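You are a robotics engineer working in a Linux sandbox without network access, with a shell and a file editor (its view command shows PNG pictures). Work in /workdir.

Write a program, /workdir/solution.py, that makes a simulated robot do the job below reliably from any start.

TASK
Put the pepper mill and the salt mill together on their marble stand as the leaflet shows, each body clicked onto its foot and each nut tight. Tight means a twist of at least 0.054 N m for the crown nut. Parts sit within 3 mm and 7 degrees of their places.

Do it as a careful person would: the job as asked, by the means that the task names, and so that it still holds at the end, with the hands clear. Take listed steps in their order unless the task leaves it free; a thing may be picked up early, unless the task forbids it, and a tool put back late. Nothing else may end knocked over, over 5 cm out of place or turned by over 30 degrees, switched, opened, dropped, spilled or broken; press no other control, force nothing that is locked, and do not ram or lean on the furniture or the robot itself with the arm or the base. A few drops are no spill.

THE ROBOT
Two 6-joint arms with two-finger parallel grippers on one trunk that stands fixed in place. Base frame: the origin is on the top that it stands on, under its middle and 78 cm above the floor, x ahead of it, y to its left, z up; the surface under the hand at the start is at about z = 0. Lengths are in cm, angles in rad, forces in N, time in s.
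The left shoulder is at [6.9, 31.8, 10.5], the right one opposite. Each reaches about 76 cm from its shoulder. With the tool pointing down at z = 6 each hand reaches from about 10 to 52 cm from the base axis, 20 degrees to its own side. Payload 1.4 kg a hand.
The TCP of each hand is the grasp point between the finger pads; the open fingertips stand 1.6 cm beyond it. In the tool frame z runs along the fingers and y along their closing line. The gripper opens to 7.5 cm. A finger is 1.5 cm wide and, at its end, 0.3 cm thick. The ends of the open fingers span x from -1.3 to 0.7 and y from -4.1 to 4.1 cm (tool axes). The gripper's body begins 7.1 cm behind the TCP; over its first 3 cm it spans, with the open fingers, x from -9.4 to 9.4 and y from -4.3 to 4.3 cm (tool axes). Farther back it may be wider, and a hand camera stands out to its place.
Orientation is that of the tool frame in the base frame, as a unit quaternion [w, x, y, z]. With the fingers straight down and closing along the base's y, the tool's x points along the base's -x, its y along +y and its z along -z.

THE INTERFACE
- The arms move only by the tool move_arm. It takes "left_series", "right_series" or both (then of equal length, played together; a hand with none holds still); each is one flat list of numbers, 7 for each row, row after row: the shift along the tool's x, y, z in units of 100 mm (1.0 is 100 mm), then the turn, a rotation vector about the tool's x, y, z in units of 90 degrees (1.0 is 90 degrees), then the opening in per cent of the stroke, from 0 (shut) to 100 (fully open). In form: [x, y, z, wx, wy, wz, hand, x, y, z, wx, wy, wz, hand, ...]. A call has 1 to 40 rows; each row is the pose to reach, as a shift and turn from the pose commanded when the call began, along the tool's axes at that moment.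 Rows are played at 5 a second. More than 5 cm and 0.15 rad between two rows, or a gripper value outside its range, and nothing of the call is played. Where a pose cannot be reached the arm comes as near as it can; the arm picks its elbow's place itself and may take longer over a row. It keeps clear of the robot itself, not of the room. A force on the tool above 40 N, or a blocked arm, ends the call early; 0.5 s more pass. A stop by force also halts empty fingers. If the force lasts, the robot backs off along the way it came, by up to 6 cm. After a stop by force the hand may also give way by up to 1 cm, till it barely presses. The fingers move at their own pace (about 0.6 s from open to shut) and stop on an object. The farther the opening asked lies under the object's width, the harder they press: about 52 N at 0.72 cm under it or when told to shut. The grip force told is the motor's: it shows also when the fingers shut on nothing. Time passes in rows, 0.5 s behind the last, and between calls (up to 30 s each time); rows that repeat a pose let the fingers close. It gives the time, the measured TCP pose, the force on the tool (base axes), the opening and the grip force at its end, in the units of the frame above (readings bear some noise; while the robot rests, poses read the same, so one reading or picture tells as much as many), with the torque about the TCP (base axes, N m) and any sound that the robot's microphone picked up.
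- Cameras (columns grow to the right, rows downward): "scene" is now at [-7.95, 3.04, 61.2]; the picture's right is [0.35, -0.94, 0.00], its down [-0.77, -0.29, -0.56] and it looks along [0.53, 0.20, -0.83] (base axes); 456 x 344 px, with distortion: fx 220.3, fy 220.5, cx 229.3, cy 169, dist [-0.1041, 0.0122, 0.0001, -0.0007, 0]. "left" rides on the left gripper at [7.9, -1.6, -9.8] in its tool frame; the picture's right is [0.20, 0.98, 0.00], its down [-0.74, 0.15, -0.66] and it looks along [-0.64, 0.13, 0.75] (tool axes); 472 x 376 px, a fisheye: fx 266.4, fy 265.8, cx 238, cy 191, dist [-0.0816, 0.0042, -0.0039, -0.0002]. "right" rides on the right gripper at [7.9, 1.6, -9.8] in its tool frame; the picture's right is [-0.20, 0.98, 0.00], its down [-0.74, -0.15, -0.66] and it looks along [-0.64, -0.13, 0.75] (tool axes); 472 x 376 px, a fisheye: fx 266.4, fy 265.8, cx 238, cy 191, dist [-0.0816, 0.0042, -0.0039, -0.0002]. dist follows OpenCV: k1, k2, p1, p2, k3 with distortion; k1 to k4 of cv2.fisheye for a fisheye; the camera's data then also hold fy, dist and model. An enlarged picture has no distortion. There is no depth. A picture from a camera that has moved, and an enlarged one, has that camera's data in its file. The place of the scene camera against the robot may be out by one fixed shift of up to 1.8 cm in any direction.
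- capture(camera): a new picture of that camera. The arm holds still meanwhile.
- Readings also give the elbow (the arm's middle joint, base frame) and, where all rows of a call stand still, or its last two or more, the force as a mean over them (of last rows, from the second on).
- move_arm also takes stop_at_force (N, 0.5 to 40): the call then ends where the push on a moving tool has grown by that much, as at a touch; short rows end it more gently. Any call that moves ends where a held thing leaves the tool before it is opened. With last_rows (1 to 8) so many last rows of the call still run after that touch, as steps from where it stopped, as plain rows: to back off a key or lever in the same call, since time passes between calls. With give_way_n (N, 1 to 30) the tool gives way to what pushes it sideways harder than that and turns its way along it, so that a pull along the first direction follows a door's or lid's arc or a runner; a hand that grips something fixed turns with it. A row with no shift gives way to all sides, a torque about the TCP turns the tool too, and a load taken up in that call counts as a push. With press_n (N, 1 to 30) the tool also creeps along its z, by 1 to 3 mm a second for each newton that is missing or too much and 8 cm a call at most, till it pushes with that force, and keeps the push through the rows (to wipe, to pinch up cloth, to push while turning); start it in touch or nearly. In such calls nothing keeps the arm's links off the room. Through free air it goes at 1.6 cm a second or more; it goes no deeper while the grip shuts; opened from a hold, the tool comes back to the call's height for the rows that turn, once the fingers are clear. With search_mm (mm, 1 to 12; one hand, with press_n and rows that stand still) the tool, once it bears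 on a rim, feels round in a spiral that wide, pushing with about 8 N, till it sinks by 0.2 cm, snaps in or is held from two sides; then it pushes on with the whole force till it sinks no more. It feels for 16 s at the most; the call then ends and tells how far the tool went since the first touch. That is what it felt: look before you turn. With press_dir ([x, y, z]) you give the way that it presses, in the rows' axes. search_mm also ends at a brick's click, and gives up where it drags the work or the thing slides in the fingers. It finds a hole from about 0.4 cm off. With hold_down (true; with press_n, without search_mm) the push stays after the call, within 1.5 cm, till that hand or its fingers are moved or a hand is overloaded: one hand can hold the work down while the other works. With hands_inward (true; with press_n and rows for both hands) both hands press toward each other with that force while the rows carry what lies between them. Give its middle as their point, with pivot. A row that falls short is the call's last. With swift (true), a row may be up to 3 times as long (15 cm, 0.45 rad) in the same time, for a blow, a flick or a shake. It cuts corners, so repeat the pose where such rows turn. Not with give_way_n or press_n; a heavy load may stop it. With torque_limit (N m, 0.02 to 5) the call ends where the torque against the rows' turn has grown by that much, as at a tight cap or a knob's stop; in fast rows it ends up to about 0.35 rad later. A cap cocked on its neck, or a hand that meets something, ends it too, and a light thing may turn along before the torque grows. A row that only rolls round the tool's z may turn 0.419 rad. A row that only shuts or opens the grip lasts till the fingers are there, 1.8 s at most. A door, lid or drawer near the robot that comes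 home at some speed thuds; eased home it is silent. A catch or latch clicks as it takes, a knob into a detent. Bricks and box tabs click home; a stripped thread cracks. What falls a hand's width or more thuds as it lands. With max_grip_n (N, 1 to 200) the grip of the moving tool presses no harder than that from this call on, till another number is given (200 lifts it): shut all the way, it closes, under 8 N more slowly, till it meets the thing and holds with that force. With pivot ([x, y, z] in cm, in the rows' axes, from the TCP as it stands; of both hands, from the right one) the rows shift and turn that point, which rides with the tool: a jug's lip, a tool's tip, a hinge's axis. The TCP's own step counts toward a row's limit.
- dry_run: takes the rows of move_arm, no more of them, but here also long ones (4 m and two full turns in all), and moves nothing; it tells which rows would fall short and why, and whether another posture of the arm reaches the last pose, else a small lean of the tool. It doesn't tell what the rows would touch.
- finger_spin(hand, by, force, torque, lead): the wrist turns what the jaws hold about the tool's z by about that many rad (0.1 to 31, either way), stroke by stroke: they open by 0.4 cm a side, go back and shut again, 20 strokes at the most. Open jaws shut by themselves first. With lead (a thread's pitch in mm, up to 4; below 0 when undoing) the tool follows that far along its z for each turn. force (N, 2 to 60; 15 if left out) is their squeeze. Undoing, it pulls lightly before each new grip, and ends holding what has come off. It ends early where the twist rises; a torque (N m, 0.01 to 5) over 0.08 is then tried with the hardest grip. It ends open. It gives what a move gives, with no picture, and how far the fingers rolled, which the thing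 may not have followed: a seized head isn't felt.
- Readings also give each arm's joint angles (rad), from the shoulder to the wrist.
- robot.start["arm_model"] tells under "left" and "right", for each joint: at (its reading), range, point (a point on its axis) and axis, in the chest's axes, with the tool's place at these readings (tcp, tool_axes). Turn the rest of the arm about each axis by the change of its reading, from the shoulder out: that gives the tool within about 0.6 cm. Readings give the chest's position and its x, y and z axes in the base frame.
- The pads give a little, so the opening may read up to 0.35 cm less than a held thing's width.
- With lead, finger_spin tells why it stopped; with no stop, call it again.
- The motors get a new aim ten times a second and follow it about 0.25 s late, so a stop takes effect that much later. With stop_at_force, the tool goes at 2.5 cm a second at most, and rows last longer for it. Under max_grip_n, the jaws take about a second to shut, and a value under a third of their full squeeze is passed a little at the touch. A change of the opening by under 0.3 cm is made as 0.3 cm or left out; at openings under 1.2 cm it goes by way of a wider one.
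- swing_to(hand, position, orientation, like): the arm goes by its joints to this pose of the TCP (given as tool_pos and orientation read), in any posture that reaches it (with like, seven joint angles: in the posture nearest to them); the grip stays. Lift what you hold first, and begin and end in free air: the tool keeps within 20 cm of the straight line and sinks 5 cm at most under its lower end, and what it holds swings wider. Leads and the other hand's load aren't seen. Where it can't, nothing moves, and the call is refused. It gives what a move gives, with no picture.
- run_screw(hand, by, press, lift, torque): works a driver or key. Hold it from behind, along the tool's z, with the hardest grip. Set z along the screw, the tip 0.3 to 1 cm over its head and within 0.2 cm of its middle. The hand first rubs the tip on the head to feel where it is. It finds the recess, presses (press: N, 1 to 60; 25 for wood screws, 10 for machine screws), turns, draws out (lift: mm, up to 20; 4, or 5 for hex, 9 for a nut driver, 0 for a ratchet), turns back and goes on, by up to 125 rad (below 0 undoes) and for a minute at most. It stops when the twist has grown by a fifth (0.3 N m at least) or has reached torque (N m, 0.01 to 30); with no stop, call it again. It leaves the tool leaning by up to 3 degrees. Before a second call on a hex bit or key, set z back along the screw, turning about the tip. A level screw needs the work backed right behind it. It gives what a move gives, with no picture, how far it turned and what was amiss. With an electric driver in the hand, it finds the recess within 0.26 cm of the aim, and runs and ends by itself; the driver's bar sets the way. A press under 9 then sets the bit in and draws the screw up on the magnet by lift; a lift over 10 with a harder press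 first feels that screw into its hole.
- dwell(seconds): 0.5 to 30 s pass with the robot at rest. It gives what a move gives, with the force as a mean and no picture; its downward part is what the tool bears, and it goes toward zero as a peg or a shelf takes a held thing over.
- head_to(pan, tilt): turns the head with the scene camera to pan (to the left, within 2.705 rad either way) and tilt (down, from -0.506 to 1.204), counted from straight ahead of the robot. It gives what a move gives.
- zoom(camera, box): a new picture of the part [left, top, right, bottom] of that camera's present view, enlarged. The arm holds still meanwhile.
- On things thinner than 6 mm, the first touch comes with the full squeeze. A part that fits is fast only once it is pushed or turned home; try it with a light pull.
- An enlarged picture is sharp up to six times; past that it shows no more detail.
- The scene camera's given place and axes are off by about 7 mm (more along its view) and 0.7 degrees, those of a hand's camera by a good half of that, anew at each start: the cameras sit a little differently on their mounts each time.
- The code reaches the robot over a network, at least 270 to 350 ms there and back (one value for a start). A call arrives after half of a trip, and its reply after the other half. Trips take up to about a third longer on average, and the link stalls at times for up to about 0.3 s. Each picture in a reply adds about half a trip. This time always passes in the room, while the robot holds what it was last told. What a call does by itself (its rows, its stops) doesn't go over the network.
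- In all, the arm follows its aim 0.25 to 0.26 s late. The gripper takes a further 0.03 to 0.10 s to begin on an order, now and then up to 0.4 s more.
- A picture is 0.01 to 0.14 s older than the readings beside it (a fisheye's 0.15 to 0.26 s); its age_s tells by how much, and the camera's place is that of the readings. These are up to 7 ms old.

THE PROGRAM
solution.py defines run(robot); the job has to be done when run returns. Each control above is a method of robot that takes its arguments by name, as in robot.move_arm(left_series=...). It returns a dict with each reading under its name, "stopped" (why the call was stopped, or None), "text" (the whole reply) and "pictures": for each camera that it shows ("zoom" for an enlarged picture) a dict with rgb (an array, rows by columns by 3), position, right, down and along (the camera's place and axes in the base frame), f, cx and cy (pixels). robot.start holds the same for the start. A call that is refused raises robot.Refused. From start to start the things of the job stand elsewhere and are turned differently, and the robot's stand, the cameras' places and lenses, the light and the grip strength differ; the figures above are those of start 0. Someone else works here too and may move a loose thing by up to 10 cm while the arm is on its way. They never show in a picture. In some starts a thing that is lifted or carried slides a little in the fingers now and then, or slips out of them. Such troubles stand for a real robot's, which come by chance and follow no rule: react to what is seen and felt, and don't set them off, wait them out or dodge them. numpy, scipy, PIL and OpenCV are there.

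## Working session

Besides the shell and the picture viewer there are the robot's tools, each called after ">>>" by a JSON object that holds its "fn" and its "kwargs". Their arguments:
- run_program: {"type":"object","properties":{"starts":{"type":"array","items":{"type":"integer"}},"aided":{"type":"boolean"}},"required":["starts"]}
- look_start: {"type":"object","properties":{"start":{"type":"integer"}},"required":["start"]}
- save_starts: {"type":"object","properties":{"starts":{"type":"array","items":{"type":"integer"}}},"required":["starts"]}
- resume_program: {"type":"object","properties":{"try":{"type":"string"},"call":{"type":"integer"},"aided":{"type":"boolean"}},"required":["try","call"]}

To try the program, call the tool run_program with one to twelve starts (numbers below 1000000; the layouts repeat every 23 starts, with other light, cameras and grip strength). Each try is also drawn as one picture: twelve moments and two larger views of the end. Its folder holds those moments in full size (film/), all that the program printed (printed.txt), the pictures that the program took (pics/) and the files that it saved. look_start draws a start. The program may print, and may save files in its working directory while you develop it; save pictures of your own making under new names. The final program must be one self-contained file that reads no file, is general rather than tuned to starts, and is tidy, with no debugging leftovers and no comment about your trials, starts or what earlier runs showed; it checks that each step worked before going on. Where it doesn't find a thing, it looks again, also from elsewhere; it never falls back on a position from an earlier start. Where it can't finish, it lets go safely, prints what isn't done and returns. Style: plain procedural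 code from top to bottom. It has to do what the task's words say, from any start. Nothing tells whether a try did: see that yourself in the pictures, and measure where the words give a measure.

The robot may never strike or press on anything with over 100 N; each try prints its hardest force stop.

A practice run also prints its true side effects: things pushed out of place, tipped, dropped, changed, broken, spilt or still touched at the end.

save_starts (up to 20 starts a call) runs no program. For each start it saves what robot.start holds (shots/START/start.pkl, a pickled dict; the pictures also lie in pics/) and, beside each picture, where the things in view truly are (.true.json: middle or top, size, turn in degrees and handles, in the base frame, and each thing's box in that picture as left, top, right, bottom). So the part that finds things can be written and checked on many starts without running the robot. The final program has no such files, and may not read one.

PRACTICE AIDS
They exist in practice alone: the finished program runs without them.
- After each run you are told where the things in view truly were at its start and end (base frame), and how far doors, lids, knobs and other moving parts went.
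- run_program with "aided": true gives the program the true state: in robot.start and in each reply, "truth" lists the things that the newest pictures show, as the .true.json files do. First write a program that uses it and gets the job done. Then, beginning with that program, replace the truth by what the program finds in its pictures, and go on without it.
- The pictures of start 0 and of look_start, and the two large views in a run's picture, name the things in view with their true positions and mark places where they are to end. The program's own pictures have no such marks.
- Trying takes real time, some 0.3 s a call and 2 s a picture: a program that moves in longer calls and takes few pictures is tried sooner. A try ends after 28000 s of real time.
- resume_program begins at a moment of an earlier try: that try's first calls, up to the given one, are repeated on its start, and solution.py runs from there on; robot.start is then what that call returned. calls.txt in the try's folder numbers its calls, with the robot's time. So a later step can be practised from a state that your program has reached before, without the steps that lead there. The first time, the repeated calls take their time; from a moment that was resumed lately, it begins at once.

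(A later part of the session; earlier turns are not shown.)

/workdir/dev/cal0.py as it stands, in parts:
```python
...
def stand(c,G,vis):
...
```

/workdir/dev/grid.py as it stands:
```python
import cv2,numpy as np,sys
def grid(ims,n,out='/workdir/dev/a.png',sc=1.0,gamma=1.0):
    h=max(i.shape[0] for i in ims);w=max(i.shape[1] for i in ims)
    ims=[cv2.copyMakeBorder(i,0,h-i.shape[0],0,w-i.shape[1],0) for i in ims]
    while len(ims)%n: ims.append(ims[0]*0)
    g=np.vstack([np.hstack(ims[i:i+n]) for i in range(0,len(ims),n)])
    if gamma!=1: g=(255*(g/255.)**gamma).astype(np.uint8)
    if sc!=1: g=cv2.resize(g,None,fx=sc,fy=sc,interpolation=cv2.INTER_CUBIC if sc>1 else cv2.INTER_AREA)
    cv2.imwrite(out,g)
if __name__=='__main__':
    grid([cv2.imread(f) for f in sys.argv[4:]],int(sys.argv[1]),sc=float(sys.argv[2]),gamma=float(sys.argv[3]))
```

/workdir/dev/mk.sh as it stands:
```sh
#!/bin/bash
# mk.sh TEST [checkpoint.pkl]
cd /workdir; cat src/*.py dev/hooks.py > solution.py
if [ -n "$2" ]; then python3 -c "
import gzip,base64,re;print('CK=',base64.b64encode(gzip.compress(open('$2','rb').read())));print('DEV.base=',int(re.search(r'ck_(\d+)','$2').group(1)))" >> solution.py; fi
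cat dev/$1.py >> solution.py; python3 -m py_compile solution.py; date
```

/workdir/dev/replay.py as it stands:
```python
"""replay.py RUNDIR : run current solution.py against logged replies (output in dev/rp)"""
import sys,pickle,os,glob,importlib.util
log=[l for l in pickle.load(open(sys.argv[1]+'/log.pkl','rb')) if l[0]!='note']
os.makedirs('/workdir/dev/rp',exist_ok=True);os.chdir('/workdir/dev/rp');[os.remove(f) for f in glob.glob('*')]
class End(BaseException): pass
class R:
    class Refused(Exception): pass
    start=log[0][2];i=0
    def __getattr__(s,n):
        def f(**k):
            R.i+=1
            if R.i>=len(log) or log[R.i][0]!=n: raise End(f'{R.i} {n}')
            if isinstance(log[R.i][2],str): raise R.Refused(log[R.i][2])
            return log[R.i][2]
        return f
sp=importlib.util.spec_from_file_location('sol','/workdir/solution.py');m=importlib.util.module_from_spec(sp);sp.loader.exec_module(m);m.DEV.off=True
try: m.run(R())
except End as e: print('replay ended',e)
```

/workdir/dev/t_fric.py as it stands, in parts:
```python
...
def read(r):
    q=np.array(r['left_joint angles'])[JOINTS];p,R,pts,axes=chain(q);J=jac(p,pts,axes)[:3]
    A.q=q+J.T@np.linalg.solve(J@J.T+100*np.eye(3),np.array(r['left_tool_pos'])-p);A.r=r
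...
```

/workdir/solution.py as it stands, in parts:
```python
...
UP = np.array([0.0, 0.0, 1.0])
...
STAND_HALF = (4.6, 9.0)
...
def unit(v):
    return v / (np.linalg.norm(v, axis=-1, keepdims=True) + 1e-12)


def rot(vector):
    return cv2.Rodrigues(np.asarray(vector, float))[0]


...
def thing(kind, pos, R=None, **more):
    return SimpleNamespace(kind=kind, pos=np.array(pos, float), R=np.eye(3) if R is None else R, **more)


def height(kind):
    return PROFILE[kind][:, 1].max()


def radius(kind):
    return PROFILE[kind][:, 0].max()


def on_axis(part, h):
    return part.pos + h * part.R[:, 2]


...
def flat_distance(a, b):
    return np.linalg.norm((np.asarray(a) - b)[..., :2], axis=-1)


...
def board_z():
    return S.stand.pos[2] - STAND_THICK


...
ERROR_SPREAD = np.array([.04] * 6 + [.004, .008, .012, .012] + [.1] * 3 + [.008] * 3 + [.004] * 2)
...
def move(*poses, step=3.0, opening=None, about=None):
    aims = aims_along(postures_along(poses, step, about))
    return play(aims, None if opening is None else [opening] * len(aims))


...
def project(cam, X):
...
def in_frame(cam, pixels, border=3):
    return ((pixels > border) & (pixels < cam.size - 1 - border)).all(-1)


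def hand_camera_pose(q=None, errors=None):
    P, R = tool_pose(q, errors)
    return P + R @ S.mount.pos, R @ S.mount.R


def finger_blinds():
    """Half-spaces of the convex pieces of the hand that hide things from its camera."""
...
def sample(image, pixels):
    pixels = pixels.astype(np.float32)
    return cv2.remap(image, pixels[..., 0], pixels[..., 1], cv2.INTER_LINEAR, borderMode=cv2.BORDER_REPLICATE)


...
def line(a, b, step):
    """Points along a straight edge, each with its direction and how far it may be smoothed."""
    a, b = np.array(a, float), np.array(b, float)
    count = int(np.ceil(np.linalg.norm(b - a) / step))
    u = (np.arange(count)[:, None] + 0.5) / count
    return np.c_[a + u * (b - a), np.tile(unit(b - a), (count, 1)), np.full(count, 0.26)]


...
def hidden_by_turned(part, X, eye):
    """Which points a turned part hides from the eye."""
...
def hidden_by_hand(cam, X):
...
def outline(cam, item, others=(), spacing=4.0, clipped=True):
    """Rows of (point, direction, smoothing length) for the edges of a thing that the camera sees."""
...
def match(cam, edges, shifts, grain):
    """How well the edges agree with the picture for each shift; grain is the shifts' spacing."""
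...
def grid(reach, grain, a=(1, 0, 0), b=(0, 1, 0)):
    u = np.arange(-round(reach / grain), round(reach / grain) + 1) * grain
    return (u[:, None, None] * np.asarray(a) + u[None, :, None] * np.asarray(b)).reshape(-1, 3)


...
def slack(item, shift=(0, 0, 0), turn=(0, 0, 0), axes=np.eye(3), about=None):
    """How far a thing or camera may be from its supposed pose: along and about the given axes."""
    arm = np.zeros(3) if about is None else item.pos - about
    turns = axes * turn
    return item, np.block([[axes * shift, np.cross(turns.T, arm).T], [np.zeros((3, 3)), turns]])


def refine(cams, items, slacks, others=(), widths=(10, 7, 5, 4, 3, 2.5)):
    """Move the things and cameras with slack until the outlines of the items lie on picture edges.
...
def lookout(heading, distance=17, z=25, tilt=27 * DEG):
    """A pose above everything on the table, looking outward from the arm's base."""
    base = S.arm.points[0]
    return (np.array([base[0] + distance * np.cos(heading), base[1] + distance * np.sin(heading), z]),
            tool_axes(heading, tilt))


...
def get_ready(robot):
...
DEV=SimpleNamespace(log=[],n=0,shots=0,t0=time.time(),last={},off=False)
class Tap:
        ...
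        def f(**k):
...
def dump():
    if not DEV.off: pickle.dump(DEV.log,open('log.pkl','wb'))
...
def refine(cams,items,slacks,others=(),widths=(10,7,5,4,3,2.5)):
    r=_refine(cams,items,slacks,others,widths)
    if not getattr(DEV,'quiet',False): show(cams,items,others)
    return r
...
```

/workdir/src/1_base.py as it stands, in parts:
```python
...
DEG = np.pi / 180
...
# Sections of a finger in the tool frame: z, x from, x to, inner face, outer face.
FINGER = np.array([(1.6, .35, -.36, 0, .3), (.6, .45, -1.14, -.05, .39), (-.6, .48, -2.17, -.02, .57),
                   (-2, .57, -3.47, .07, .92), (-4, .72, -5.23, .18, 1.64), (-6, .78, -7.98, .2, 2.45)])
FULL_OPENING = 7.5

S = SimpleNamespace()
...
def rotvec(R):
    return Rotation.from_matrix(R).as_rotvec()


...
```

```bash
cd /workdir; python3 - <<'E'
p='src/1_base.py';s=open(p).read()
a=s.index("FINGER = ");b=s.index("FULL_OPENING")
s=s[:a]+'''FINGER = np.array([(1.6, .68, -.03, 0, .3), (.6, .78, -.81, -.05, .39), (-.6, .81, -1.84, -.02, .57),
                   (-2, .9, -3.14, .07, .92), (-4, 1.05, -4.9, .18, 1.64), (-6, 1.11, -7.65, .2, 2.45)])
'''+s[b:]
open(p,'w').write(s)
E
cat > dev/t_x.py <<'E'
def run(robot):
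    DEV.quiet=True
    get_ready(Tap(robot))
    pickle.dump(({k:v for k,v in vars(S).items() if k not in('robot','lens')}),open('/tmp/S%s.pkl'%__import__('sys').argv[1].split('start')[1],'wb'))
E
dev/mk.sh t_x; for s in 8 2 19; do python3 dev/replay.py runs/009_start$s 2>&1 | grep -v TEXT | tail -22; done
cat > /tmp/f.py <<'E'
import sys;sys.path.insert(0,'/workdir')
from solution import *
from scipy.optimize import least_squares
for s,T in ((8,(39.5,20.2,5.6)),(2,(34.5,35.2,5.6)),(19,(34.5,25.2,5.6))):
    vars(S).update(pickle.load(open(f'/tmp/S{s}.pkl','rb')))
    print(s,'mount',S.mount.pos,'stand',S.stand.pos,np.arctan2(S.stand.R[1,0],S.stand.R[0,0])/DEG,S.errors/ERROR_SPREAD)
    def misses(x):
        errors, pos, R = x * ERROR_SPREAD, np.array(T), np.eye(3)
        out = [x]
        for q, seen_pos, seen_R, whiten in S.sights:
            eye, axes = hand_camera_pose(q, errors)
            out.append(whiten @ np.r_[eye + axes @ seen_pos - pos, rotvec(axes @ seen_R @ R.T)])
        return np.concatenate(out)
    r=least_squares(misses,np.zeros(18));print('  fixed',r.cost,r.x)
    print('  free cost',0.5*(least_squares(lambda x:misses(x),S.errors/ERROR_SPREAD,max_nfev=1).cost))
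    for q,sp,sR,w in S.sights:
        e1,a1=hand_camera_pose(q,r.x*ERROR_SPREAD);print('   ',e1+a1@sp-T,rotvec(a1@sR)/DEG)
E
python3 /tmp/f.py; grep -A12 -i "truly" runs/009_start8/printed.txt | head; cat shots/8/pics/*scene*.true.json | head -c 1500
```

```text
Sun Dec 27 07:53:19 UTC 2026
8 mount [  8.04  -1.57 -10.65] stand [38.49 20.06  5.74] -0.36607848832070583 [-0.06 -1.06  0.26  0.51 -0.28  0.82  0.87  0.16  0.59 -1.09  0.39 -0.27  0.76 -0.24  0.24 -0.06  0.37 -0.38]
  fixed 46.51041648264599 [-0.26 -0.03 -0.67  0.46 -0.22  0.8   0.33  0.31  0.87 -2.19 -0.44  0.21  2.23 -0.1   0.12 -0.24  1.02  0.09]
  free cost 919.0453002990058
    [-0.08  0.08  0.13] [0.02 0.33 0.16]
    [-0.02 -0.    0.03] [ 0.63 -0.01  0.3 ]
    [-0.12  0.23  0.03] [0.1  0.37 0.42]
    [-0.02 -0.12 -0.08] [-0.13 -0.22 -0.02]
    [-0.08 -0.17  0.02] [ 0.2   0.39 -0.  ]
    [-0.04 -0.   -0.01] [0.06 0.02 0.31]
    [-0.07  0.09  0.12] [ 0.01  0.15 -0.05]
    [ 0.1  -0.07 -0.02] [ 0.15 -0.19 -0.05]
2 mount [ 7.79 -1.21 -9.76] stand [33.8  34.75  5.59] -0.542805454771684 [-0.05 -0.86  0.37  0.24 -0.55  0.17  1.23 -0.04  1.   -0.24  0.83 -0.71  0.3   0.1  -0.3   0.2  -0.69 -1.06]
  fixed 46.730501830299815 [-0.26 -0.25 -0.24  0.13 -0.51  0.18  0.83  0.04  1.4  -1.26 -0.22 -0.14  2.06  0.1  -0.43  0.01 -0.57 -0.08]
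  free cost 634.0356054695623
    [-0.23  0.01  0.19] [0.23 0.17 0.46]
    [-0.    0.04 -0.  ] [ 0.41 -0.31  0.28]
    [-0.21  0.13  0.07] [0.37 0.46 0.43]
    [ 0.04 -0.09  0.02] [-0.24  0.16 -0.24]
    [ 0.05 -0.14 -0.09] [ 0.2   0.07 -0.03]
    [-0.03  0.01 -0.06] [0.12 0.04 0.36]
    [-0.22  0.04  0.14] [0.03 0.45 0.36]
    [ 0.13 -0.04 -0.01] [ 0.29 -0.1  -0.07]
19 mount [ 7.63 -1.5  -9.3 ] stand [32.91 25.23  5.82] -0.29975159643421256 [-0.01 -0.86  0.31  1.13  0.07  0.24  1.02 -0.05  1.14  0.23  0.82 -0.06  0.12 -0.13  0.66 -0.03  2.05 -0.76]
  fixed 147.6287384430088 [-0.05  0.38 -0.75  0.8   0.18  0.33  0.25  0.02  2.08 -2.08 -1.15  0.65  4.35 -0.55  0.51 -0.29  2.75  1.42]
  free cost 2042.3393536448425
    [-0.23  0.06  0.23] [0.34 0.45 0.22]
    [ 0.12  0.06 -0.14] [ 0.75 -0.72  0.52]
    [-0.27  0.45  0.08] [0.12 0.74 0.53]
    [ 0.   -0.17  0.02] [-0.17  0.07 -0.16]
    [-0.16 -0.28  0.09] [0.41 0.4  0.1 ]
    [-0.09  0.03 -0.09] [0.42 0.09 0.61]
    [-0.31  0.02  0.24] [-0.07  0.63  0.  ]
    [ 0.17 -0.07  0.04] [ 0.43 -0.04  0.04]
{"time_s": 0.0, "things": [{"name": "pepper mill foot", "centre": [35.0, 41.2, 4.6], "size": [5.0, 5.0, 1.9], "yaw": -90.0, "tilt": 0, "foot_top_z": [3.6, 5.5], "box": [152, 137, 169, 152]}, {"name": "silver cone shaft", "centre": [44.5, 33.8, 10.6], "size": [2.2, 2.2, 14.0], "yaw": -90.0, "tilt": 0, "foot_top_z": [3.7, 17.6], "box": [190, 94, 199, 130]}, {"name": "silver burr ring", "centre": [26.0, 49.7, 4.9], "size": [3.2, 3.2, 2.6], "yaw": -90.0, "tilt": 0, "foot_top_z": [3.6, 6.2], "box": [112, 150, 126, 164]}, {"name": "mill spring", "centre": [28.5, 43.7, 5.0], "size": [1.2, 1.2, 2.8], "yaw": -90.0, "tilt": 0, "foot_top_z": [3.6, 6.4], "box": [138, 151, 144, 161]}, {"name": "pepper mill head", "centre": [43.5, 49.4, 5.3],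 "size": [5.1, 5.1, 3.3], "yaw": -90.0, "tilt": 0, "foot_top_z": [3.6, 6.9], "box": [143, 110, 159, 124]}, {"name": "salt mill foot", "centre": [26.5, 5.7, 4.6], "size": [5.0, 5.0, 1.9], "yaw": -90.0, "tilt": 0, "foot_top_z": [3.6, 5.5], "box": [257, 193, 277, 213]}, {"name": "white cone shaft", "centre": [35.7, 5.0, 10.6], "size": [2.2, 2.2, 14.0], "yaw": -90.0, "tilt": 0, "foot_top_z": [3.7, 17.6], "box": [274, 143, 287, 178]}, {"name": "white burr ring", "centre": [26.5, 14.7, 4.9], "size": [3.2, 3.2, 2.6], "yaw": -90.0, "tilt": 0, "foot_top_z": [3.6, 6.2], "box": [226, 184, 240, 199]}, {"name": "mill spring", "centre": [28.5, 38.2, 5.0], "size": [1.2, 1.2, 2.8], "yaw": -90.0, "tilt": 0, "foot_top_z": [3.6, 6.4], "box": [154, 157, 161, 165]}, {"name
```

```bash
cd /workdir; cat > /tmp/f.py <<'E'
import sys;sys.path.insert(0,'/workdir')
from solution import *
from scipy.optimize import least_squares
for s,T in ((8,(39.5,20.2,5.6)),(2,(34.5,35.2,5.6)),(19,(34.5,25.2,5.6))):
    vars(S).update(pickle.load(open(f'/tmp/S{s}.pkl','rb')))
    for free in (0,1):
      for sc in (0,1):
        def misses(x):
            errors, pos, R = x[:18] * ERROR_SPREAD, np.array(T)+free*x[19:22], rot(UP*x[22]*free)
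            out = [x[:18],x[18:]*.01,[x[21]/.5]]
            for q, seen_pos, seen_R, whiten in S.sights:
                eye, axes = hand_camera_pose(q, errors)
                out.append(whiten @ np.r_[eye + axes @ seen_pos*(1+sc*x[18]) - pos, rotvec(axes @ seen_R @ R.T)])
            return np.concatenate(out)
        r=least_squares(misses,np.zeros(23));print(s,free,sc,round(r.cost,1),r.x[:18],r.x[18]*100,r.x[19:22])
E
python3 /tmp/f.py; grep -o '"name": "[^"]*stand[^}]*' shots/8/pics/*scene*.true.json; cat runs/009_start8/pics/*zoom*.json | head -c 900
```

```text
8 0 0 46.5 [-0.26 -0.03 -0.67  0.46 -0.22  0.8   0.33  0.31  0.87 -2.19 -0.44  0.21  2.23 -0.1   0.12 -0.24  1.02  0.09] 0.0 [0. 0. 0.]
8 0 1 33.7 [-0.28 -0.06 -1.16  0.6  -0.24  0.78  0.3   0.72  0.48 -1.94  0.8  -0.08  0.84 -0.15  0.54 -0.13  0.47 -0.68] 1.4624197813640927 [0. 0. 0.]
8 1 0 19.0 [-0.08 -1.09  0.26  0.51 -0.29  0.82  0.9   0.17  0.59 -1.07  0.48 -0.35  0.85 -0.26  0.3  -0.04  0.38 -0.42] 3.02596101981664e-17 [-1.02 -0.12  0.13]
8 1 1 19.0 [-0.08 -1.06  0.22  0.51 -0.29  0.83  0.88  0.19  0.59 -1.08  0.54 -0.36  0.83 -0.27  0.32 -0.04  0.37 -0.44] 0.08716680288658286 [-0.99 -0.13  0.12]
2 0 0 46.7 [-0.26 -0.25 -0.24  0.13 -0.51  0.18  0.83  0.04  1.4  -1.26 -0.22 -0.14  2.06  0.1  -0.43  0.01 -0.57 -0.08] 0.0 [0. 0. 0.]
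2 0 1 28.0 [-0.27 -0.13 -0.98  0.42 -0.52  0.19  0.6   0.52  0.79 -1.12  1.63 -0.55  0.45  0.04  0.08  0.16 -0.49 -1.33] 1.7845501333197769 [0. 0. 0.]
2 1 0 20.8 [-0.12 -0.9   0.43  0.21 -0.55  0.17  1.27 -0.05  1.05 -0.27  0.89 -0.71  0.39  0.08 -0.26  0.22 -0.74 -1.06] -3.8277116976923884e-17 [-0.73 -0.37 -0.05]
2 1 1 20.1 [-0.12 -0.76  0.18  0.24 -0.55  0.18  1.14  0.06  0.99 -0.38  1.23 -0.75  0.29  0.06 -0.16  0.23 -0.69 -1.2 ] 0.5052719202430725 [-0.59 -0.34 -0.08]
19 0 0 147.6 [-0.05  0.38 -0.75  0.8   0.18  0.33  0.25  0.02  2.08 -2.08 -1.15  0.65  4.35 -0.55  0.51 -0.29  2.75  1.42] 0.0 [0. 0. 0.]
19 0 1 82.9 [-0.07  0.57 -2.05  1.27  0.15  0.31 -0.08  0.91  1.02 -1.7   2.18 -0.03  1.16 -0.48  1.46 -0.05  1.89 -1.08] 3.416693464636242 [0. 0. 0.]
19 1 0 42.0 [-0.   -0.9   0.27  1.11  0.07  0.25  1.15 -0.01  1.21  0.11  1.   -0.13  0.34 -0.19  0.77 -0.    1.88 -0.83] 1.6318398183546537e-16 [-1.6   0.01  0.18]
19 1 1 41.6 [ 0.02 -0.8   0.09  1.13  0.07  0.26  1.06  0.08  1.18  0.02  1.25 -0.19  0.28 -0.22  0.85  0.01  1.85 -0.94] 0.3999449178687812 [-1.5  -0.02  0.15]
{"position": [10.29, 34.16, 30.28], "right": [-0.9375, 0.3357, -0.0921], "down": [0.0516, 0.3955, 0.917], "along": [0.3443, 0.8549, -0.3881], "f": 488.0, "cx": 248.9, "cy": 188.7, "age_s": 0.212}{"position": [-7.45, 3.13, 61.77], "right": [0.3437, -0.9391, 0.0], "down": [-0.7409, -0.2712, -0.6145], "along": [0.577, 0.2112, -0.7889], "f": 369.9, "cx": 228.9, "cy": 174.1, "age_s": 0.111}{"position": [-7.45, 3.13, 61.77], "right": [0.3437, -0.9391, 0.0], "down": [-0.7409, -0.2712, -0.6145], "along": [0.577, 0.2112, -0.7889], "f": 1092.2, "cx": 225.0, "cy": 264.3, "age_s": 0.115}{"position": [16.77, 25.31, 30.27], "right": [0.0926, 0.9912, -0.0947], "down": [0.3916, 0.0512, 0.9187], "along": [0.9155, -0.1221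, -0.3835], "f": 387.5, "cx": 246.7, "cy": 420.9, "age_s": 0.196}{"position": [25.17, 11.65, 26.67], "right": [-0.5648, 0.8186, -0.1043], "down": [0.2193, 0.2707, 0.9374], "along": [0.795
```

```bash
cd /workdir
python3 dev/grid.py 4 0.8 0.8 $(ls runs/009_start2/pics/*zoom*.png | tail -4) $(ls runs/009_start8/pics/*zoom*.png | tail -4)
```

```text
(no output)
```

View /workdir/dev/a.png

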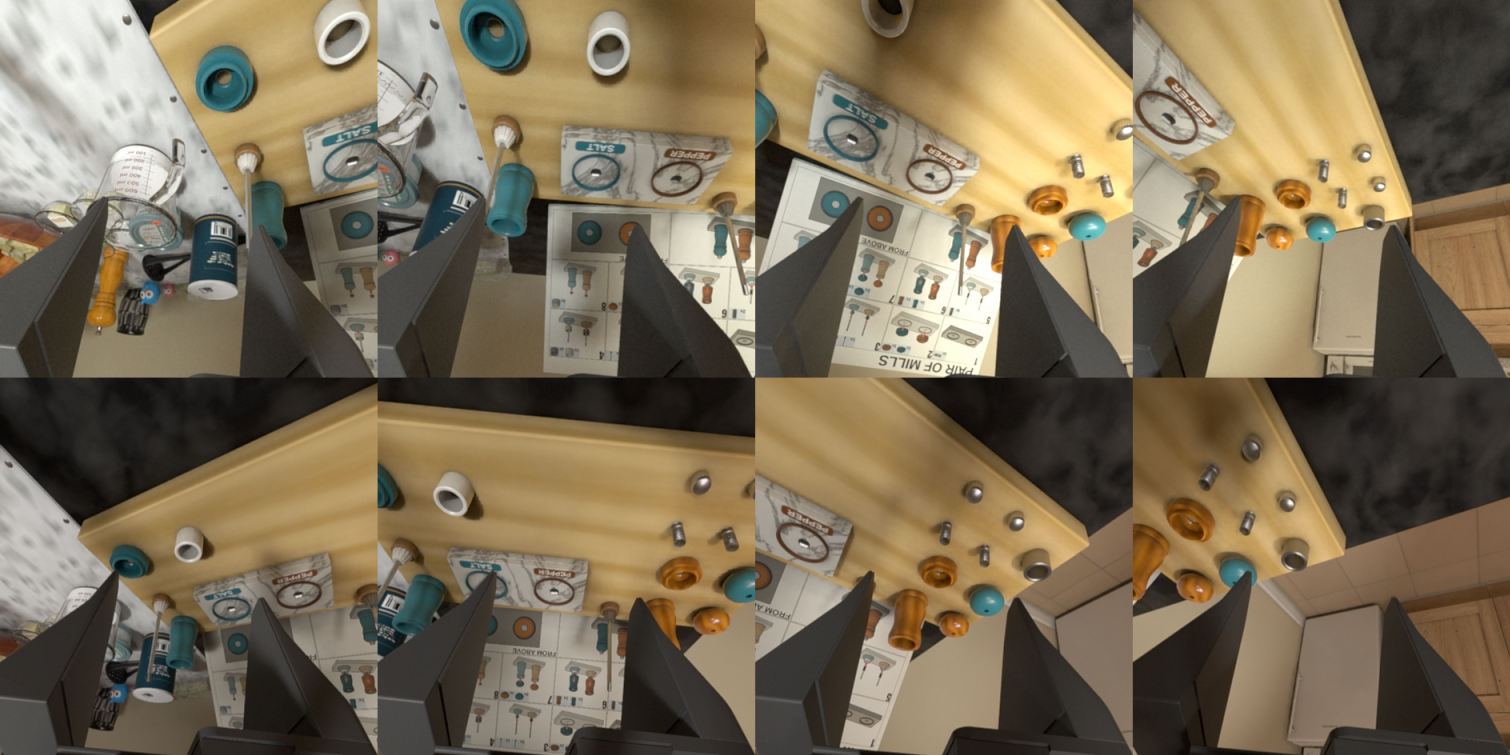

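```bash
cd /workdir; cat > dev/t_x.py <<'E'
def run(robot):
    DEV.quiet=True
    import sys
    global look
    cams=[];_l=look
    def look(*a):
        c=_l(*a);c.q=S.q.copy();c.name=a[2] if len(a)>2 else 'left';cams.append(c);return c
    get_ready(Tap(robot))
    for h in (-40,-10,20,50):
        move(lookout(h*DEG,15,22,20*DEG));P,R=hand_camera_pose();look(P+R@[0,-4,30],15)
    for c in cams:
        c.fields={}
        if c.name=='left': S.q=c.q;c.pos,c.R=hand_camera_pose();c.blinds=finger_blinds()
    pickle.dump(({k:v for k,v in vars(S).items() if k not in('robot',)},cams),open('/tmp/S%s.pkl'%sys.argv[1].split('start')[1],'wb'))
E
dev/mk.sh t_x; for s in 8 2 19; do python3 dev/replay.py runs/009_start$s 2>&1 | grep -v TEXT | tail -22; done
cat > /tmp/f.py <<'E'
import sys;sys.path.insert(0,'/workdir')
from solution import *
import itertools
ims=[]
for s in (8,2,19):
    d,cams=pickle.load(open(f'/tmp/S{s}.pkl','rb'));vars(S).update(d)
    cams=[c for c in cams if c.name=='left'][1:]
    sift=cv2.SIFT_create();F=[sift.detectAndCompute(cv2.cvtColor(c.rgb,cv2.COLOR_RGB2GRAY),None) for c in cams];X=[]
    for i,j in itertools.combinations(range(len(cams)),2):
        for m,n in cv2.BFMatcher().knnMatch(F[i][1],F[j][1],k=2):
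            if m.distance<.65*n.distance:
                a,b=[unit(c.R@np.r_[(np.array(k.pt)-c.centre)/c.focal,1]) for c,k in ((cams[i],F[i][0][m.queryIdx]),(cams[j],F[j][0][m.trainIdx]))]
                t=np.linalg.lstsq(np.c_[a,-b],cams[j].pos-cams[i].pos,rcond=None)[0];p,q=cams[i].pos+a*t[0],cams[j].pos+b*t[1]
                if np.linalg.norm(p-q)<.4 and a@b<.993 and t.min()>16: X.append(p-S.stand.pos*[1,1,0])
    X=np.array(X);im=np.full((500,1000,3),255,np.uint8)
    for x,y,z in X:
        cv2.circle(im,(int(250-y*7),int(350-x*7)),2,(0,int(np.clip(z*12,0,255)),255-int(np.clip(z*12,0,255))),-1)
        cv2.circle(im,(int(700+x*10),int(450-z*10)),2,(255,0,0) if y>-12 else (0,0,255),-1)
    cv2.rectangle(im,(250-33*7,350-60),(250+19*7,350+130),(0,0,0));cv2.line(im,(785,0),(785,500),0);cv2.line(im,(500,450),(1000,450),0)
    L=X[(X[:,0]>8)&(X[:,1]>-10)&(X[:,1]<18)&(X[:,0]<25)];print(s,len(L),np.polyfit(L[:,2],L[:,0],1),L.min(0),L.max(0))
    ims.append(im)
cv2.imwrite('/workdir/dev/a.png',cv2.resize(np.vstack(ims),None,fx=.7,fy=.7,interpolation=cv2.INTER_AREA))
E
python3 /tmp/f.py
```

```text
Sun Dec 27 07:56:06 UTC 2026
8 689 [ 0.52 10.63] [10.24 -9.95  1.44] [22.69 17.13 20.9 ]
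2 663 [ 0.51 12.73] [10.49 -8.65 -0.85] [24.86 17.94 22.9 ]
19 518 [ 0.55 11.91] [ 9.25 -9.99  0.88] [24.61 18.   23.2 ]
```

View /workdir/dev/a.png

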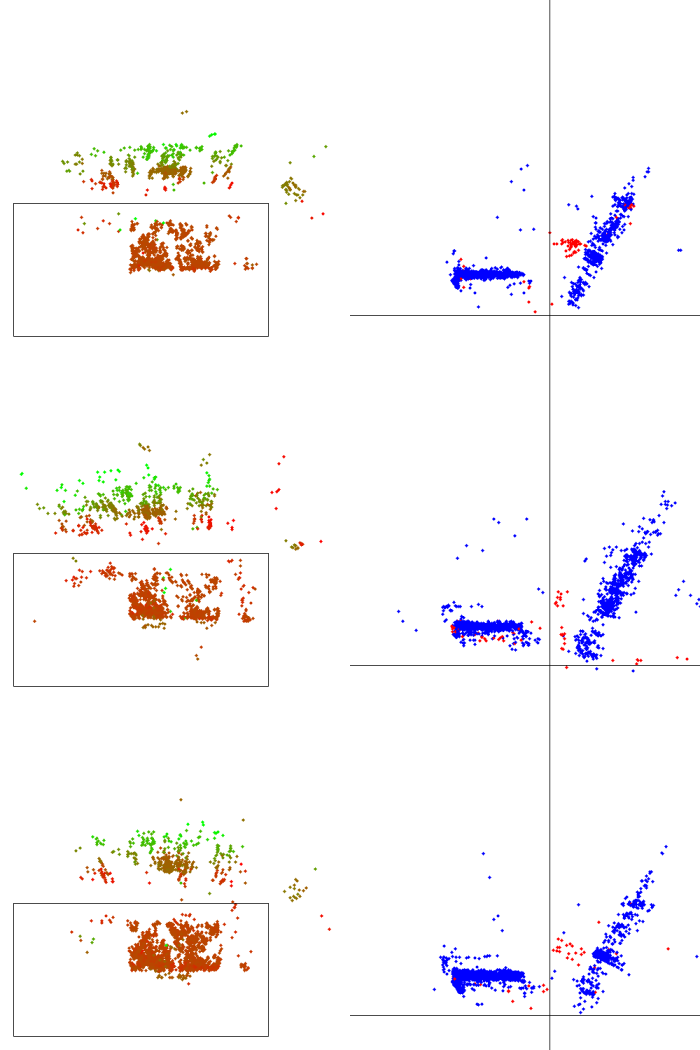

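```bash
cd /workdir; cat > /tmp/f.py <<'E'
import sys;sys.path.insert(0,'/workdir')
from solution import *
import solution
DEV.quiet=True
def candidates(cams, kind, count):
    grain = 0.2 if radius(kind) < 1.2 else 0.32
    shifts, found = grid(3.2, grain), []
    for middle in S.stand.pos * [1,1,0] + UP * board_z() + grid(38.4, 6.4):
        if not 12 < flat_distance(middle, S.arm.points[0]) < 54: continue
        total, views = 0, 0.6
        for cam in cams:
            part = thing(kind, middle)
            centres = on_axis(part, 1) + shifts
            seen = in_frame(cam, project(cam, centres), 8) & ~hidden_by_hand(cam, centres)
            if seen.any():
                total = total + seen * match(cam, outline(cam, part, clipped=False, spacing=3), shifts, grain)
                views = views + seen
        scores = total / views + 0*shifts[:,0]
        for _ in range(2):
            best = scores.argmax()
            found.append((scores[best], middle + shifts[best]))
            scores[flat_distance(shifts, shifts[best]) < 2.5] = 0
    found.sort(key=lambda f: -f[0])
    kept = []
    for s, pos in found:
        if len(kept) < count and all(flat_distance(pos, k[1]) > 1.5 for k in kept): kept.append((s, pos))
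    return kept
T={'foot':[(35,51.2),(26.5,15.7)],'shaft':[(44.5,43.8),(35.7,15)],'ring':[(26,59.7),(26.5,24.7)],'spring':[(28.5,53.7),(28.5,48.2)],'head':[(43.5,59.4),(35,59.4)],'body':[(43.5,51.2),(43.5,15)],'nut':[(23.3,53.7),(23.3,48.2)]}
T['holder']=T['shaft']
for s in (8,2,19):
    d,cams=pickle.load(open(f'/tmp/S{s}.pkl','rb'));vars(S).update(d)
    cams=cams[-4:]
    for kind in T:
        t=time.process_time();c=candidates(cams,kind,7);t1=time.process_time()-t
        out=[]
        for sc,p in c:
            rel=p[:2]-S.stand.pos[:2]+[39.5,30.2];e=min((rel-np.array(x) for x in T[kind]),key=np.linalg.norm)
            part=thing(kind,p);refine(cams,[part],[slack(part,[.4,.4,.15])],widths=(5,4,3,2.5))
            out.append(f'{sc:.2f}/{part.support:.2f}'+(f'*{e}' if np.linalg.norm(e)<1.5 else ''))
        print(s,kind,round(t1,1),' '.join(out))
E
python3 /tmp/f.py
```

```text
8 foot 1.5 0.39/0.80*[0.34 0.12] 0.30/0.54 0.29/0.85*[0.2 0.1] 0.26/0.70 0.24/0.34 0.22/0.53 0.21/0.54
8 shaft 2.6 0.30/0.88*[0.8 0.4] 0.28/0.80*[ 0.4 -0.2] 0.28/0.64 0.28/0.47 0.27/0.70 0.27/0.46 0.26/0.33
8 ring 0.7 0.53/0.98*[0.2  0.06] 0.41/0.94*[0.06 0.26] 0.37/0.56 0.28/0.73 0.28/0.75 0.25/0.80 0.25/0.60
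8 spring 1.1 0.37/0.72*[0.2 0.1] 0.36/0.72*[0. 0.] 0.32/0.73 0.28/0.30 0.28/0.65 0.27/0.87 0.26/0.74
8 head 0.9 0.57/0.69 0.44/0.78 0.37/0.84*[0.34 0.24] 0.37/0.87*[0.48 0.24] 0.32/0.81 0.27/0.51 0.27/0.85
8 body 1.4 0.29/0.87*[ 0.48 -0.16] 0.25/0.80*[0.48 0.12] 0.25/0.47 0.20/0.44 0.20/0.44 0.19/0.53 0.19/0.56
8 nut 0.9 0.42/0.90 0.41/0.88*[-0.   0.1] 0.36/0.82 0.36/0.62 0.34/0.58 0.33/0.73 0.33/0.75*[-0.  0.]
8 holder 0.6 0.38/0.46 0.29/0.61 0.28/0.55 0.27/0.67 0.26/0.74 0.26/0.73*[0.44 0.16] 0.25/0.61
2 foot 1.5 0.42/0.86*[0.34 0.12] 0.39/0.58*[0.2  0.42] 0.30/0.50 0.28/0.54 0.27/0.57 0.25/0.57 0.25/0.69
2 shaft 2.6 0.32/0.41 0.30/0.32 0.30/0.56 0.29/0.52 0.29/0.60 0.29/0.71*[0.2 0.2] 0.29/0.60
2 ring 0.8 0.47/0.57*[-0.12  0.38] 0.37/0.91*[0.38 0.58] 0.35/0.95 0.34/0.60 0.28/0.58 0.28/0.60 0.27/0.69
2 spring 1.3 0.39/0.68*[0.2 0.3] 0.38/0.86 0.37/0.66*[0.2 0.2] 0.29/0.62 0.29/0.77 0.29/0.72 0.27/0.63
2 head 0.9 0.52/0.73 0.50/0.64 0.45/0.67 0.42/0.75 0.40/0.82*[0.34 0.24] 0.34/0.87 0.32/0.60
2 body 1.5 0.34/0.79*[0.16 0.16] 0.26/0.46 0.25/0.68*[0.48 0.12] 0.22/0.41 0.22/0.59 0.21/0.49 0.21/0.47
2 nut 1.8 0.42/1.00 0.39/0.66 0.38/0.54 0.36/0.80*[0.2 0.3] 0.32/0.77*[0.2 0.2] 0.31/0.60 0.31/0.28
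2 holder 1.2 0.34/0.86 0.33/0.68*[-0.04  0.16] 0.30/0.59*[0.44 0.16] 0.30/0.63 0.30/0.41 0.30/0.66 0.27/0.96
19 foot 3.1 0.42/0.80*[ 0.34 -0.2 ] 0.38/0.76*[-0.12  0.42] 0.30/0.53 0.27/0.51 0.27/0.58 0.24/0.40 0.23/0.43
19 shaft 5.1 0.28/0.62*[-0.2  0.2] 0.24/0.11 0.24/0.51 0.23/0.06 0.23/0.45 0.23/0.31 0.23/0.06
19 ring 1.5 0.48/0.71*[-0.12  0.06] 0.36/0.84*[ 0.06 -0.06] 0.36/0.69 0.35/0.63 0.29/0.84 0.29/0.75 0.28/0.52
19 spring 2.4 0.32/0.93 0.31/0.81*[ 0.2 -0.3] 0.29/0.68*[ 0.2 -0.4] 0.27/0.61 0.27/0.69 0.25/0.47 0.25/0.58
19 head 1.8 0.55/0.78 0.49/0.70 0.47/0.69 0.44/0.86*[0.34 0.24] 0.43/0.77 0.36/0.54 0.32/0.77*[ 0.16 -0.72]
19 body 2.8 0.36/0.69*[ 0.48 -0.2 ] 0.36/0.92*[0.16 0.16] 0.25/0.39 0.25/0.42 0.23/0.47 0.22/0.51 0.22/0.33
19 nut 1.7 0.37/0.93 0.37/0.58 0.36/0.77*[ 0.2 -0.1] 0.35/0.63 0.33/0.73 0.33/0.69 0.32/0.60
19 holder 1.0 0.36/0.54 0.30/0.73 0.29/0.62 0.28/0.78 0.27/0.76*[-0.04  0.16] 0.27/0.68 0.27/0.62
```

```bash
cd /workdir; cat > /tmp/f.py <<'E'
import sys;sys.path.insert(0,'/workdir')
from solution import *
sys.path.insert(0,'/workdir/dev')
from grid import grid as G
ims=[]
for s in (8,2,19):
    d,cams=pickle.load(open(f'/tmp/S{s}.pkl','rb'));vars(S).update(d)
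    X=S.stand.pos+np.array([(x,y,-2) for x in (-6,-7,-8) for y in range(-8,9)])
    def chroma(rgb):
        l=np.log(cv2.GaussianBlur(rgb.astype(np.float32),(0,0),1)+8);return np.dstack([l[...,0]-l[...,1],l[...,1]-l[...,2]])
    c=cams[-3];ref=np.median(sample(chroma(c.rgb),project(c,X)[None])[0],0);print(s,ref,np.median(sample(chroma(c.rgb),project(c,X+[7,0,2])[None])[0],0))
    for c in (cams[-4],cams[-2],cams[-1]):
        ch=chroma(c.rgb)-ref
        ims+=[c.rgb[:,:,::-1].copy(),np.clip(128+np.dstack([-ch[...,1]*250,0*ch[...,0],ch[...,0]*300]),0,255).astype(np.uint8)]
G(ims,6,sc=.55)
E
python3 /tmp/f.py
```

```text
8 [0.2  0.45] [0.05 0.08]
2 [0.2  0.46] [0.03 0.11]
19 [0.14 0.36] [-0.01  0.01]
```

View /workdir/dev/a.png

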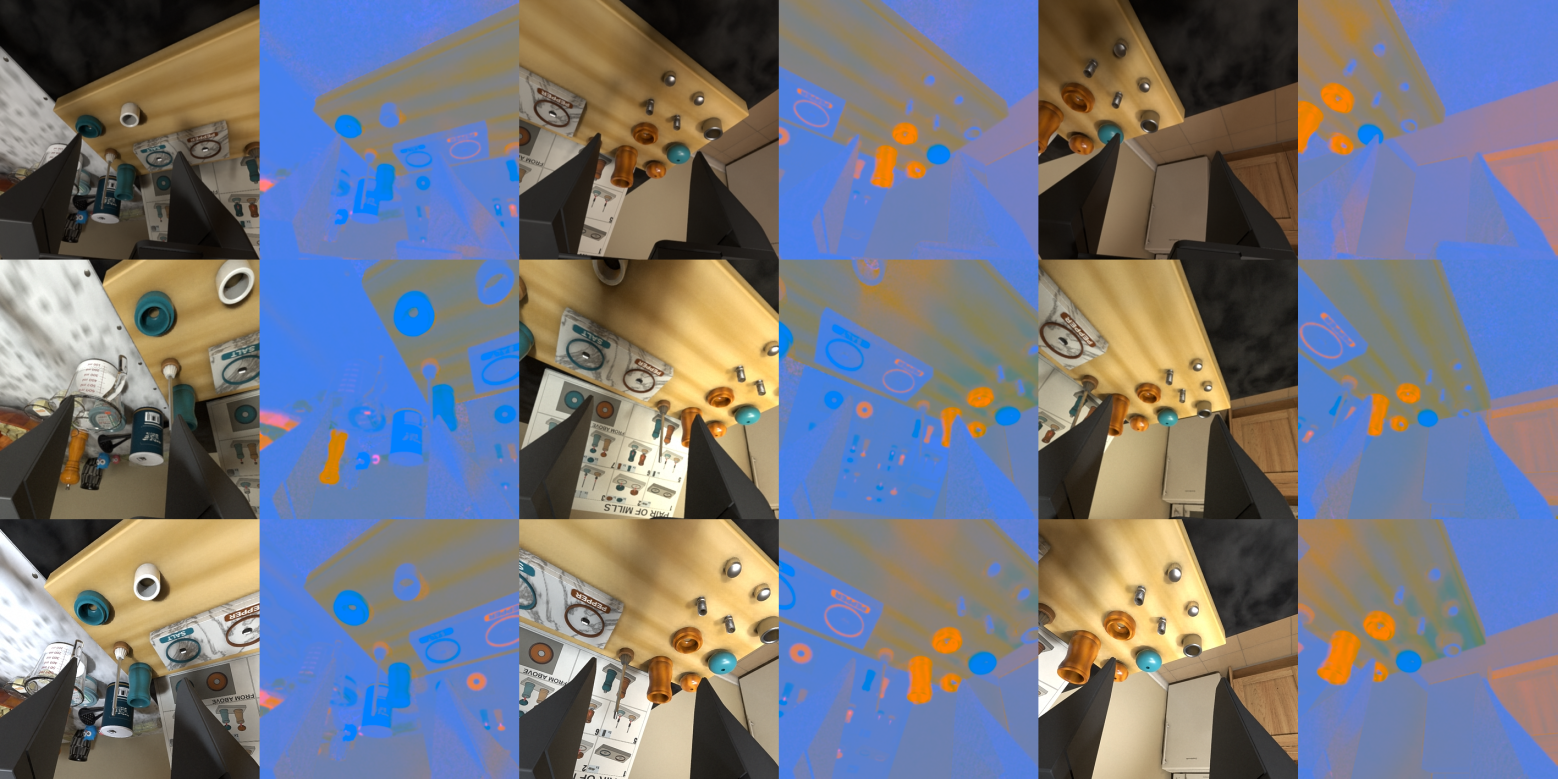

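```bash
cd /workdir; cat > src/5_parts.py <<'E'
# ---------------------------------------------------------------- finding the parts

MILLS = ('pepper', 'salt')
WOODEN = ('body', 'foot', 'head')


def colours_at(cam, X, others):
    """Logarithms of red/green, green/blue and blue at those of the points that the camera sees."""
    X = X[in_frame(cam, project(cam, X)) & ~hidden_by_hand(cam, X)]
    for other in others:
        X = X[~hidden_by_turned(other, X, cam.pos)]
    if not len(X):
        return np.zeros((0, 3))
    r, g, b = np.log(sample(cam.rgb, project(cam, X)[None])[0] + 8.0).T
    return np.c_[r - g, g - b, b]


def circle(part, r, h, count=24):
    angle = np.arange(count) * 2 * np.pi / count
    return on_axis(part, h) + r * np.c_[np.cos(angle), np.sin(angle)] @ part.R[:, :2].T


def appearance(cams, part, others):
    """How much of the ground round a part is board, and the part's colour against that ground."""
    ground, colours = [], []
    r, h = {'shaft': (0.6, 2.2), 'ring': (1.45, 1.9)}.get(part.kind, (0.7 * radius(part.kind), 0.6 * height(part.kind)))
    for cam in cams:
        around = colours_at(cam, circle(part, footprint(part.kind) + 0.6, 0), others + [part])
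        on_board = (np.abs(around[:, :2] - S.board_colour) < [0.14, 0.22]).all(1)
        own = colours_at(cam, circle(part, r, h), others)
        ground += list(on_board)
        if len(own) > 8 and on_board.sum() > 2:
            colours.append(np.median(own, axis=0) - np.median(around[on_board], axis=0))
    return (np.mean(ground), np.median(colours, axis=0)) if colours else (0.0, np.zeros(3))


def wood_of(colour):
    return 'salt' if colour[0] < -0.4 else 'pepper' if colour[0] > 0.2 and colour[1] > 0.05 else None


def footprint(kind):
    return radius('holder' if kind == 'shaft' else kind)


def with_holder(part):
    """A part on the board together with what it stands in."""
    if part.kind != 'shaft':
        return [part]
    return [part, thing('holder', np.r_[on_axis(part, 1.2)[:2], board_z()])]


def seen_score(cams, part, others, shifts, grain):
    """Match of a part's outline in all pictures that show it, for each shift."""
    total, views = np.zeros(len(shifts)), 0.6
    centres = on_axis(part, min(height(part.kind) / 2, 2)) + shifts
    for cam in cams:
        seen = in_frame(cam, project(cam, centres), 8) & ~hidden_by_hand(cam, centres)
        for other in others:
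            seen &= ~hidden_by_turned(other, centres, cam.pos)
        if seen.any():
            edges = np.vstack([outline(cam, piece, with_holder(part), 3, False) for piece in with_holder(part)])
            edges = edges[edges[:, 2] < board_z() + 5] if part.kind == 'shaft' else edges
            total = total + seen * match(cam, edges, shifts, grain)
            views = views + seen
    return total / views


def has_room(pos, kind, others):
    on_stand = np.abs((pos - S.stand.pos) @ S.stand.R)[..., :2] < np.add(STAND_HALF, footprint(kind) - 0.6)
    free = ~on_stand.all(-1)
    for other in others:
        free = free & (flat_distance(pos, other.pos) > footprint(kind) + footprint(other.kind) - 0.6)
    return free


def candidates(cams, kind, others, middle, reach):
    """Places on the board that look like this kind of part, the likeliest first."""
    grain = 0.2 if radius(kind) < 1.2 else 0.3
    shifts, found = grid(3, grain), []
    for tile in np.r_[middle[:2], board_z()] + grid(reach, 6):
        if 12 < flat_distance(tile, S.arm.points[0]) < 54:
            scores = seen_score(cams, thing(kind, tile), [], shifts, grain) * has_room(tile + shifts, kind, others)
            for _ in range(3):
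                best = scores.argmax()
                found.append((scores[best], tile + shifts[best]))
                scores[flat_distance(shifts, shifts[best]) < 1.5] = 0
    parts = []
    for score, pos in sorted(found, key=lambda f: -f[0]):
        if score < 0.12 or len(parts) > 9:
            break
        part = thing(kind, pos)
        ground, part.colour = appearance(cams, part, others)
        if ground > 0.45 and (wood_of(part.colour) is not None) == (kind in WOODEN):
            shifts = grid(0.6, 0.1)
            scores = seen_score(cams, part, others, shifts, 0.15)
            part.pos, part.score = pos + shifts[scores.argmax()], scores.max() * min(1, ground / 0.7)
            parts.append(part)
    return sorted(parts, key=lambda p: -p.score)
E
cat > /tmp/f.py <<'E'
import sys;sys.path.insert(0,'/workdir')
from solution import *
import solution
DEV.quiet=True
T={'body':[(43.5,51.2),(43.5,15)],'foot':[(35,51.2),(26.5,15.7)],'head':[(43.5,59.4),(35,59.4)],'ring':[(26,59.7),(26.5,24.7)],'shaft':[(44.5,43.8),(35.7,15)],'spring':[(28.5,53.7),(28.5,48.2)],'nut':[(23.3,53.7),(23.3,48.2)]}
for s in (8,2,19):
    d,cams=pickle.load(open(f'/tmp/S{s}.pkl','rb'));vars(S).update(d)
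    cams=cams[-4:]
    X=S.stand.pos+np.array([(x,y,-2) for x in (-6,-7,-8) for y in range(-8,9)])
    S.board_colour=np.median(np.vstack([colours_at(c,X,[]) for c in cams]),0)[:2]
    acc=[]
    for kind in T:
        t=time.process_time();c=candidates(cams,kind,acc,S.stand.pos,36);t1=time.process_time()-t
        out=[];k=[]
        for part in c:
            if any(flat_distance(part.pos,o.pos)<1.5 for o in k): continue
            k.append(part)
            rel=part.pos[:2]-S.stand.pos[:2]+[39.5,30.2];e=min((rel-np.array(x) for x in T[kind]),key=np.linalg.norm)
            ok=np.linalg.norm(e)<1.5;who=[n for n in T for x in T[n] if np.linalg.norm(rel-x)<2.5]
            out.append(f'{part.score:.2f}'+(f'*{part.colour}' if ok else str(who or rel.round())))
            if ok: acc.append(part)
        print(s,kind,round(t1,1),' '.join(out[:6]))
E
dev/mk.sh t_x; python3 /tmp/f.py
```

```text
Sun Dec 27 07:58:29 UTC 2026
8 body 4.1 0.31*[ 0.3   0.66 -1.09] 0.30*[-0.74 -0.45  0.07]
8 foot 3.2 0.40*[ 0.39  0.92 -1.7 ] 0.30*[-1.11 -0.59  0.24] 0.23['head'] 0.22['head'] 0.19[46. 61.]
8 head 2.3 0.38*[-0.98 -0.6   0.35] 0.38*[ 0.27  0.55 -0.74]
8 ring 2.0 0.57*[-0.18 -0.41  0.6 ] 0.49*[-0.03 -0.14 -0.5 ] 0.20['shaft'] 0.20[31. 12.] 0.20[47. 47.] 0.17[50. 58.]
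8 shaft 4.0 0.31*[-0.18 -0.43  0.79] 0.29*[-0.1  -0.29 -0.28] 0.20['shaft'] 0.16[33. 10.] 0.15['nut'] 0.13[50. 57.]
8 spring 2.5 0.40*[-0.11 -0.35 -0.22] 0.37*[-0.11 -0.35  0.03] 0.27['ring'] 0.26[35. 28.] 0.22['nut'] 0.21[42. 11.]
8 nut 2.5 0.43*[-0.09 -0.32 -0.33] 0.38[29. 26.] 0.34*[-0.08 -0.29 -0.24] 0.24[37. 58.] 0.24['shaft'] 0.22[46. 46.]
2 body 4.1 0.35*[-0.72 -0.46  0.23] 0.23*[ 0.27  0.26 -0.89] 0.15['body'] 0.13*[ 0.31  0.41 -1.22] 0.12[40. 16.]
2 foot 3.4 0.43*[ 0.37  0.85 -1.69] 0.39*[-0.99 -0.54  0.02] 0.28[36. 62.] 0.27['head'] 0.21['head'] 0.20[46. 62.]
2 head 3.2 0.41*[-0.89 -0.58  0.38] 0.32*[ 0.27  0.52 -0.8 ]
2 ring 2.1 0.43*[-0.14 -0.34  0.56] 0.38*[-0.   -0.06 -0.59] 0.24['shaft'] 0.23['shaft'] 0.18[44. 20.] 0.15[50. 18.]
2 shaft 5.0 0.38*[-0.19 -0.43  0.82] 0.29*[-0.08 -0.27 -0.36] 0.16[23. 65.] 0.15[27. 65.] 0.15[39. 13.] 0.14['shaft']
2 spring 3.5 0.39*[-0.09 -0.33 -0.02] 0.37*[-0.1  -0.33 -0.15] 0.29[28. 18.] 0.24['shaft'] 0.23[22. 64.] 0.22[23. 67.]
2 nut 3.0 0.36*[-0.08 -0.27 -0.33] 0.34*[-0.07 -0.27 -0.26] 0.29[29. 61.] 0.27[37. 58.] 0.25[46. 19.] 0.25['shaft']
19 body 3.9 0.37*[ 0.31  0.45 -1.04] 0.37*[-0.72 -0.45  0.17] 0.14[40. 15.] 0.14['body'] 0.12[33. 49.]
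19 foot 3.2 0.41*[-1.03 -0.56  0.05] 0.41*[ 0.39  0.93 -1.87] 0.29['head'] 0.19['head']
19 head 3.2 0.45*[-0.97 -0.57  0.4 ] 0.32*[ 0.29  0.55 -1.01]
19 ring 2.3 0.47*[-0.16 -0.41  0.7 ] 0.39*[ 0.01 -0.06 -0.43] 0.23['shaft'] 0.21[49. 18.] 0.20['shaft'] 0.15[22. 59.]
19 shaft 4.5 0.29*[-0.18 -0.43  0.81] 0.28*[-0.07 -0.25 -0.35] 0.20[49. 21.] 0.17[43. 54.] 0.13[49. 59.]
19 spring 2.8 0.32*[-0.06 -0.27 -0.29] 0.30*[-0.08 -0.29 -0.39] 0.25['nut'] 0.24['nut'] 0.24['ring'] 0.24[49. 16.]
19 nut 3.1 0.39*[-0.04 -0.25 -0.34] 0.38*[-0.04 -0.18 -0.42] 0.36[29. 26.] 0.31['shaft'] 0.22['ring'] 0.22[48. 16.]
```

```bash
cd /workdir; ls src dev/t_*; tail -30 src/5_parts.py
```

```text
dev/t_cal.py
dev/t_fric.py
dev/t_x.py

src:
1_base.py
2_arm.py
3_sight.py
4_survey.py
5_parts.py
    on_stand = np.abs((pos - S.stand.pos) @ S.stand.R)[..., :2] < np.add(STAND_HALF, footprint(kind) - 0.6)
    free = ~on_stand.all(-1)
    for other in others:
        free = free & (flat_distance(pos, other.pos) > footprint(kind) + footprint(other.kind) - 0.6)
    return free


def candidates(cams, kind, others, middle, reach):
    """Places on the board that look like this kind of part, the likeliest first."""
    grain = 0.2 if radius(kind) < 1.2 else 0.3
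    shifts, found = grid(3, grain), []
    for tile in np.r_[middle[:2], board_z()] + grid(reach, 6):
        if 12 < flat_distance(tile, S.arm.points[0]) < 54:
            scores = seen_score(cams, thing(kind, tile), [], shifts, grain) * has_room(tile + shifts, kind, others)
            for _ in range(3):
                best = scores.argmax()
                found.append((scores[best], tile + shifts[best]))
                scores[flat_distance(shifts, shifts[best]) < 1.5] = 0
    parts = []
    for score, pos in sorted(found, key=lambda f: -f[0]):
        if score < 0.12 or len(parts) > 9:
            break
        part = thing(kind, pos)
        ground, part.colour = appearance(cams, part, others)
        if ground > 0.45 and (wood_of(part.colour) is not None) == (kind in WOODEN):
            shifts = grid(0.6, 0.1)
            scores = seen_score(cams, part, others, shifts, 0.15)
            part.pos, part.score = pos + shifts[scores.argmax()], scores.max() * min(1, ground / 0.7)
            parts.append(part)
    return sorted(parts, key=lambda p: -p.score)
```

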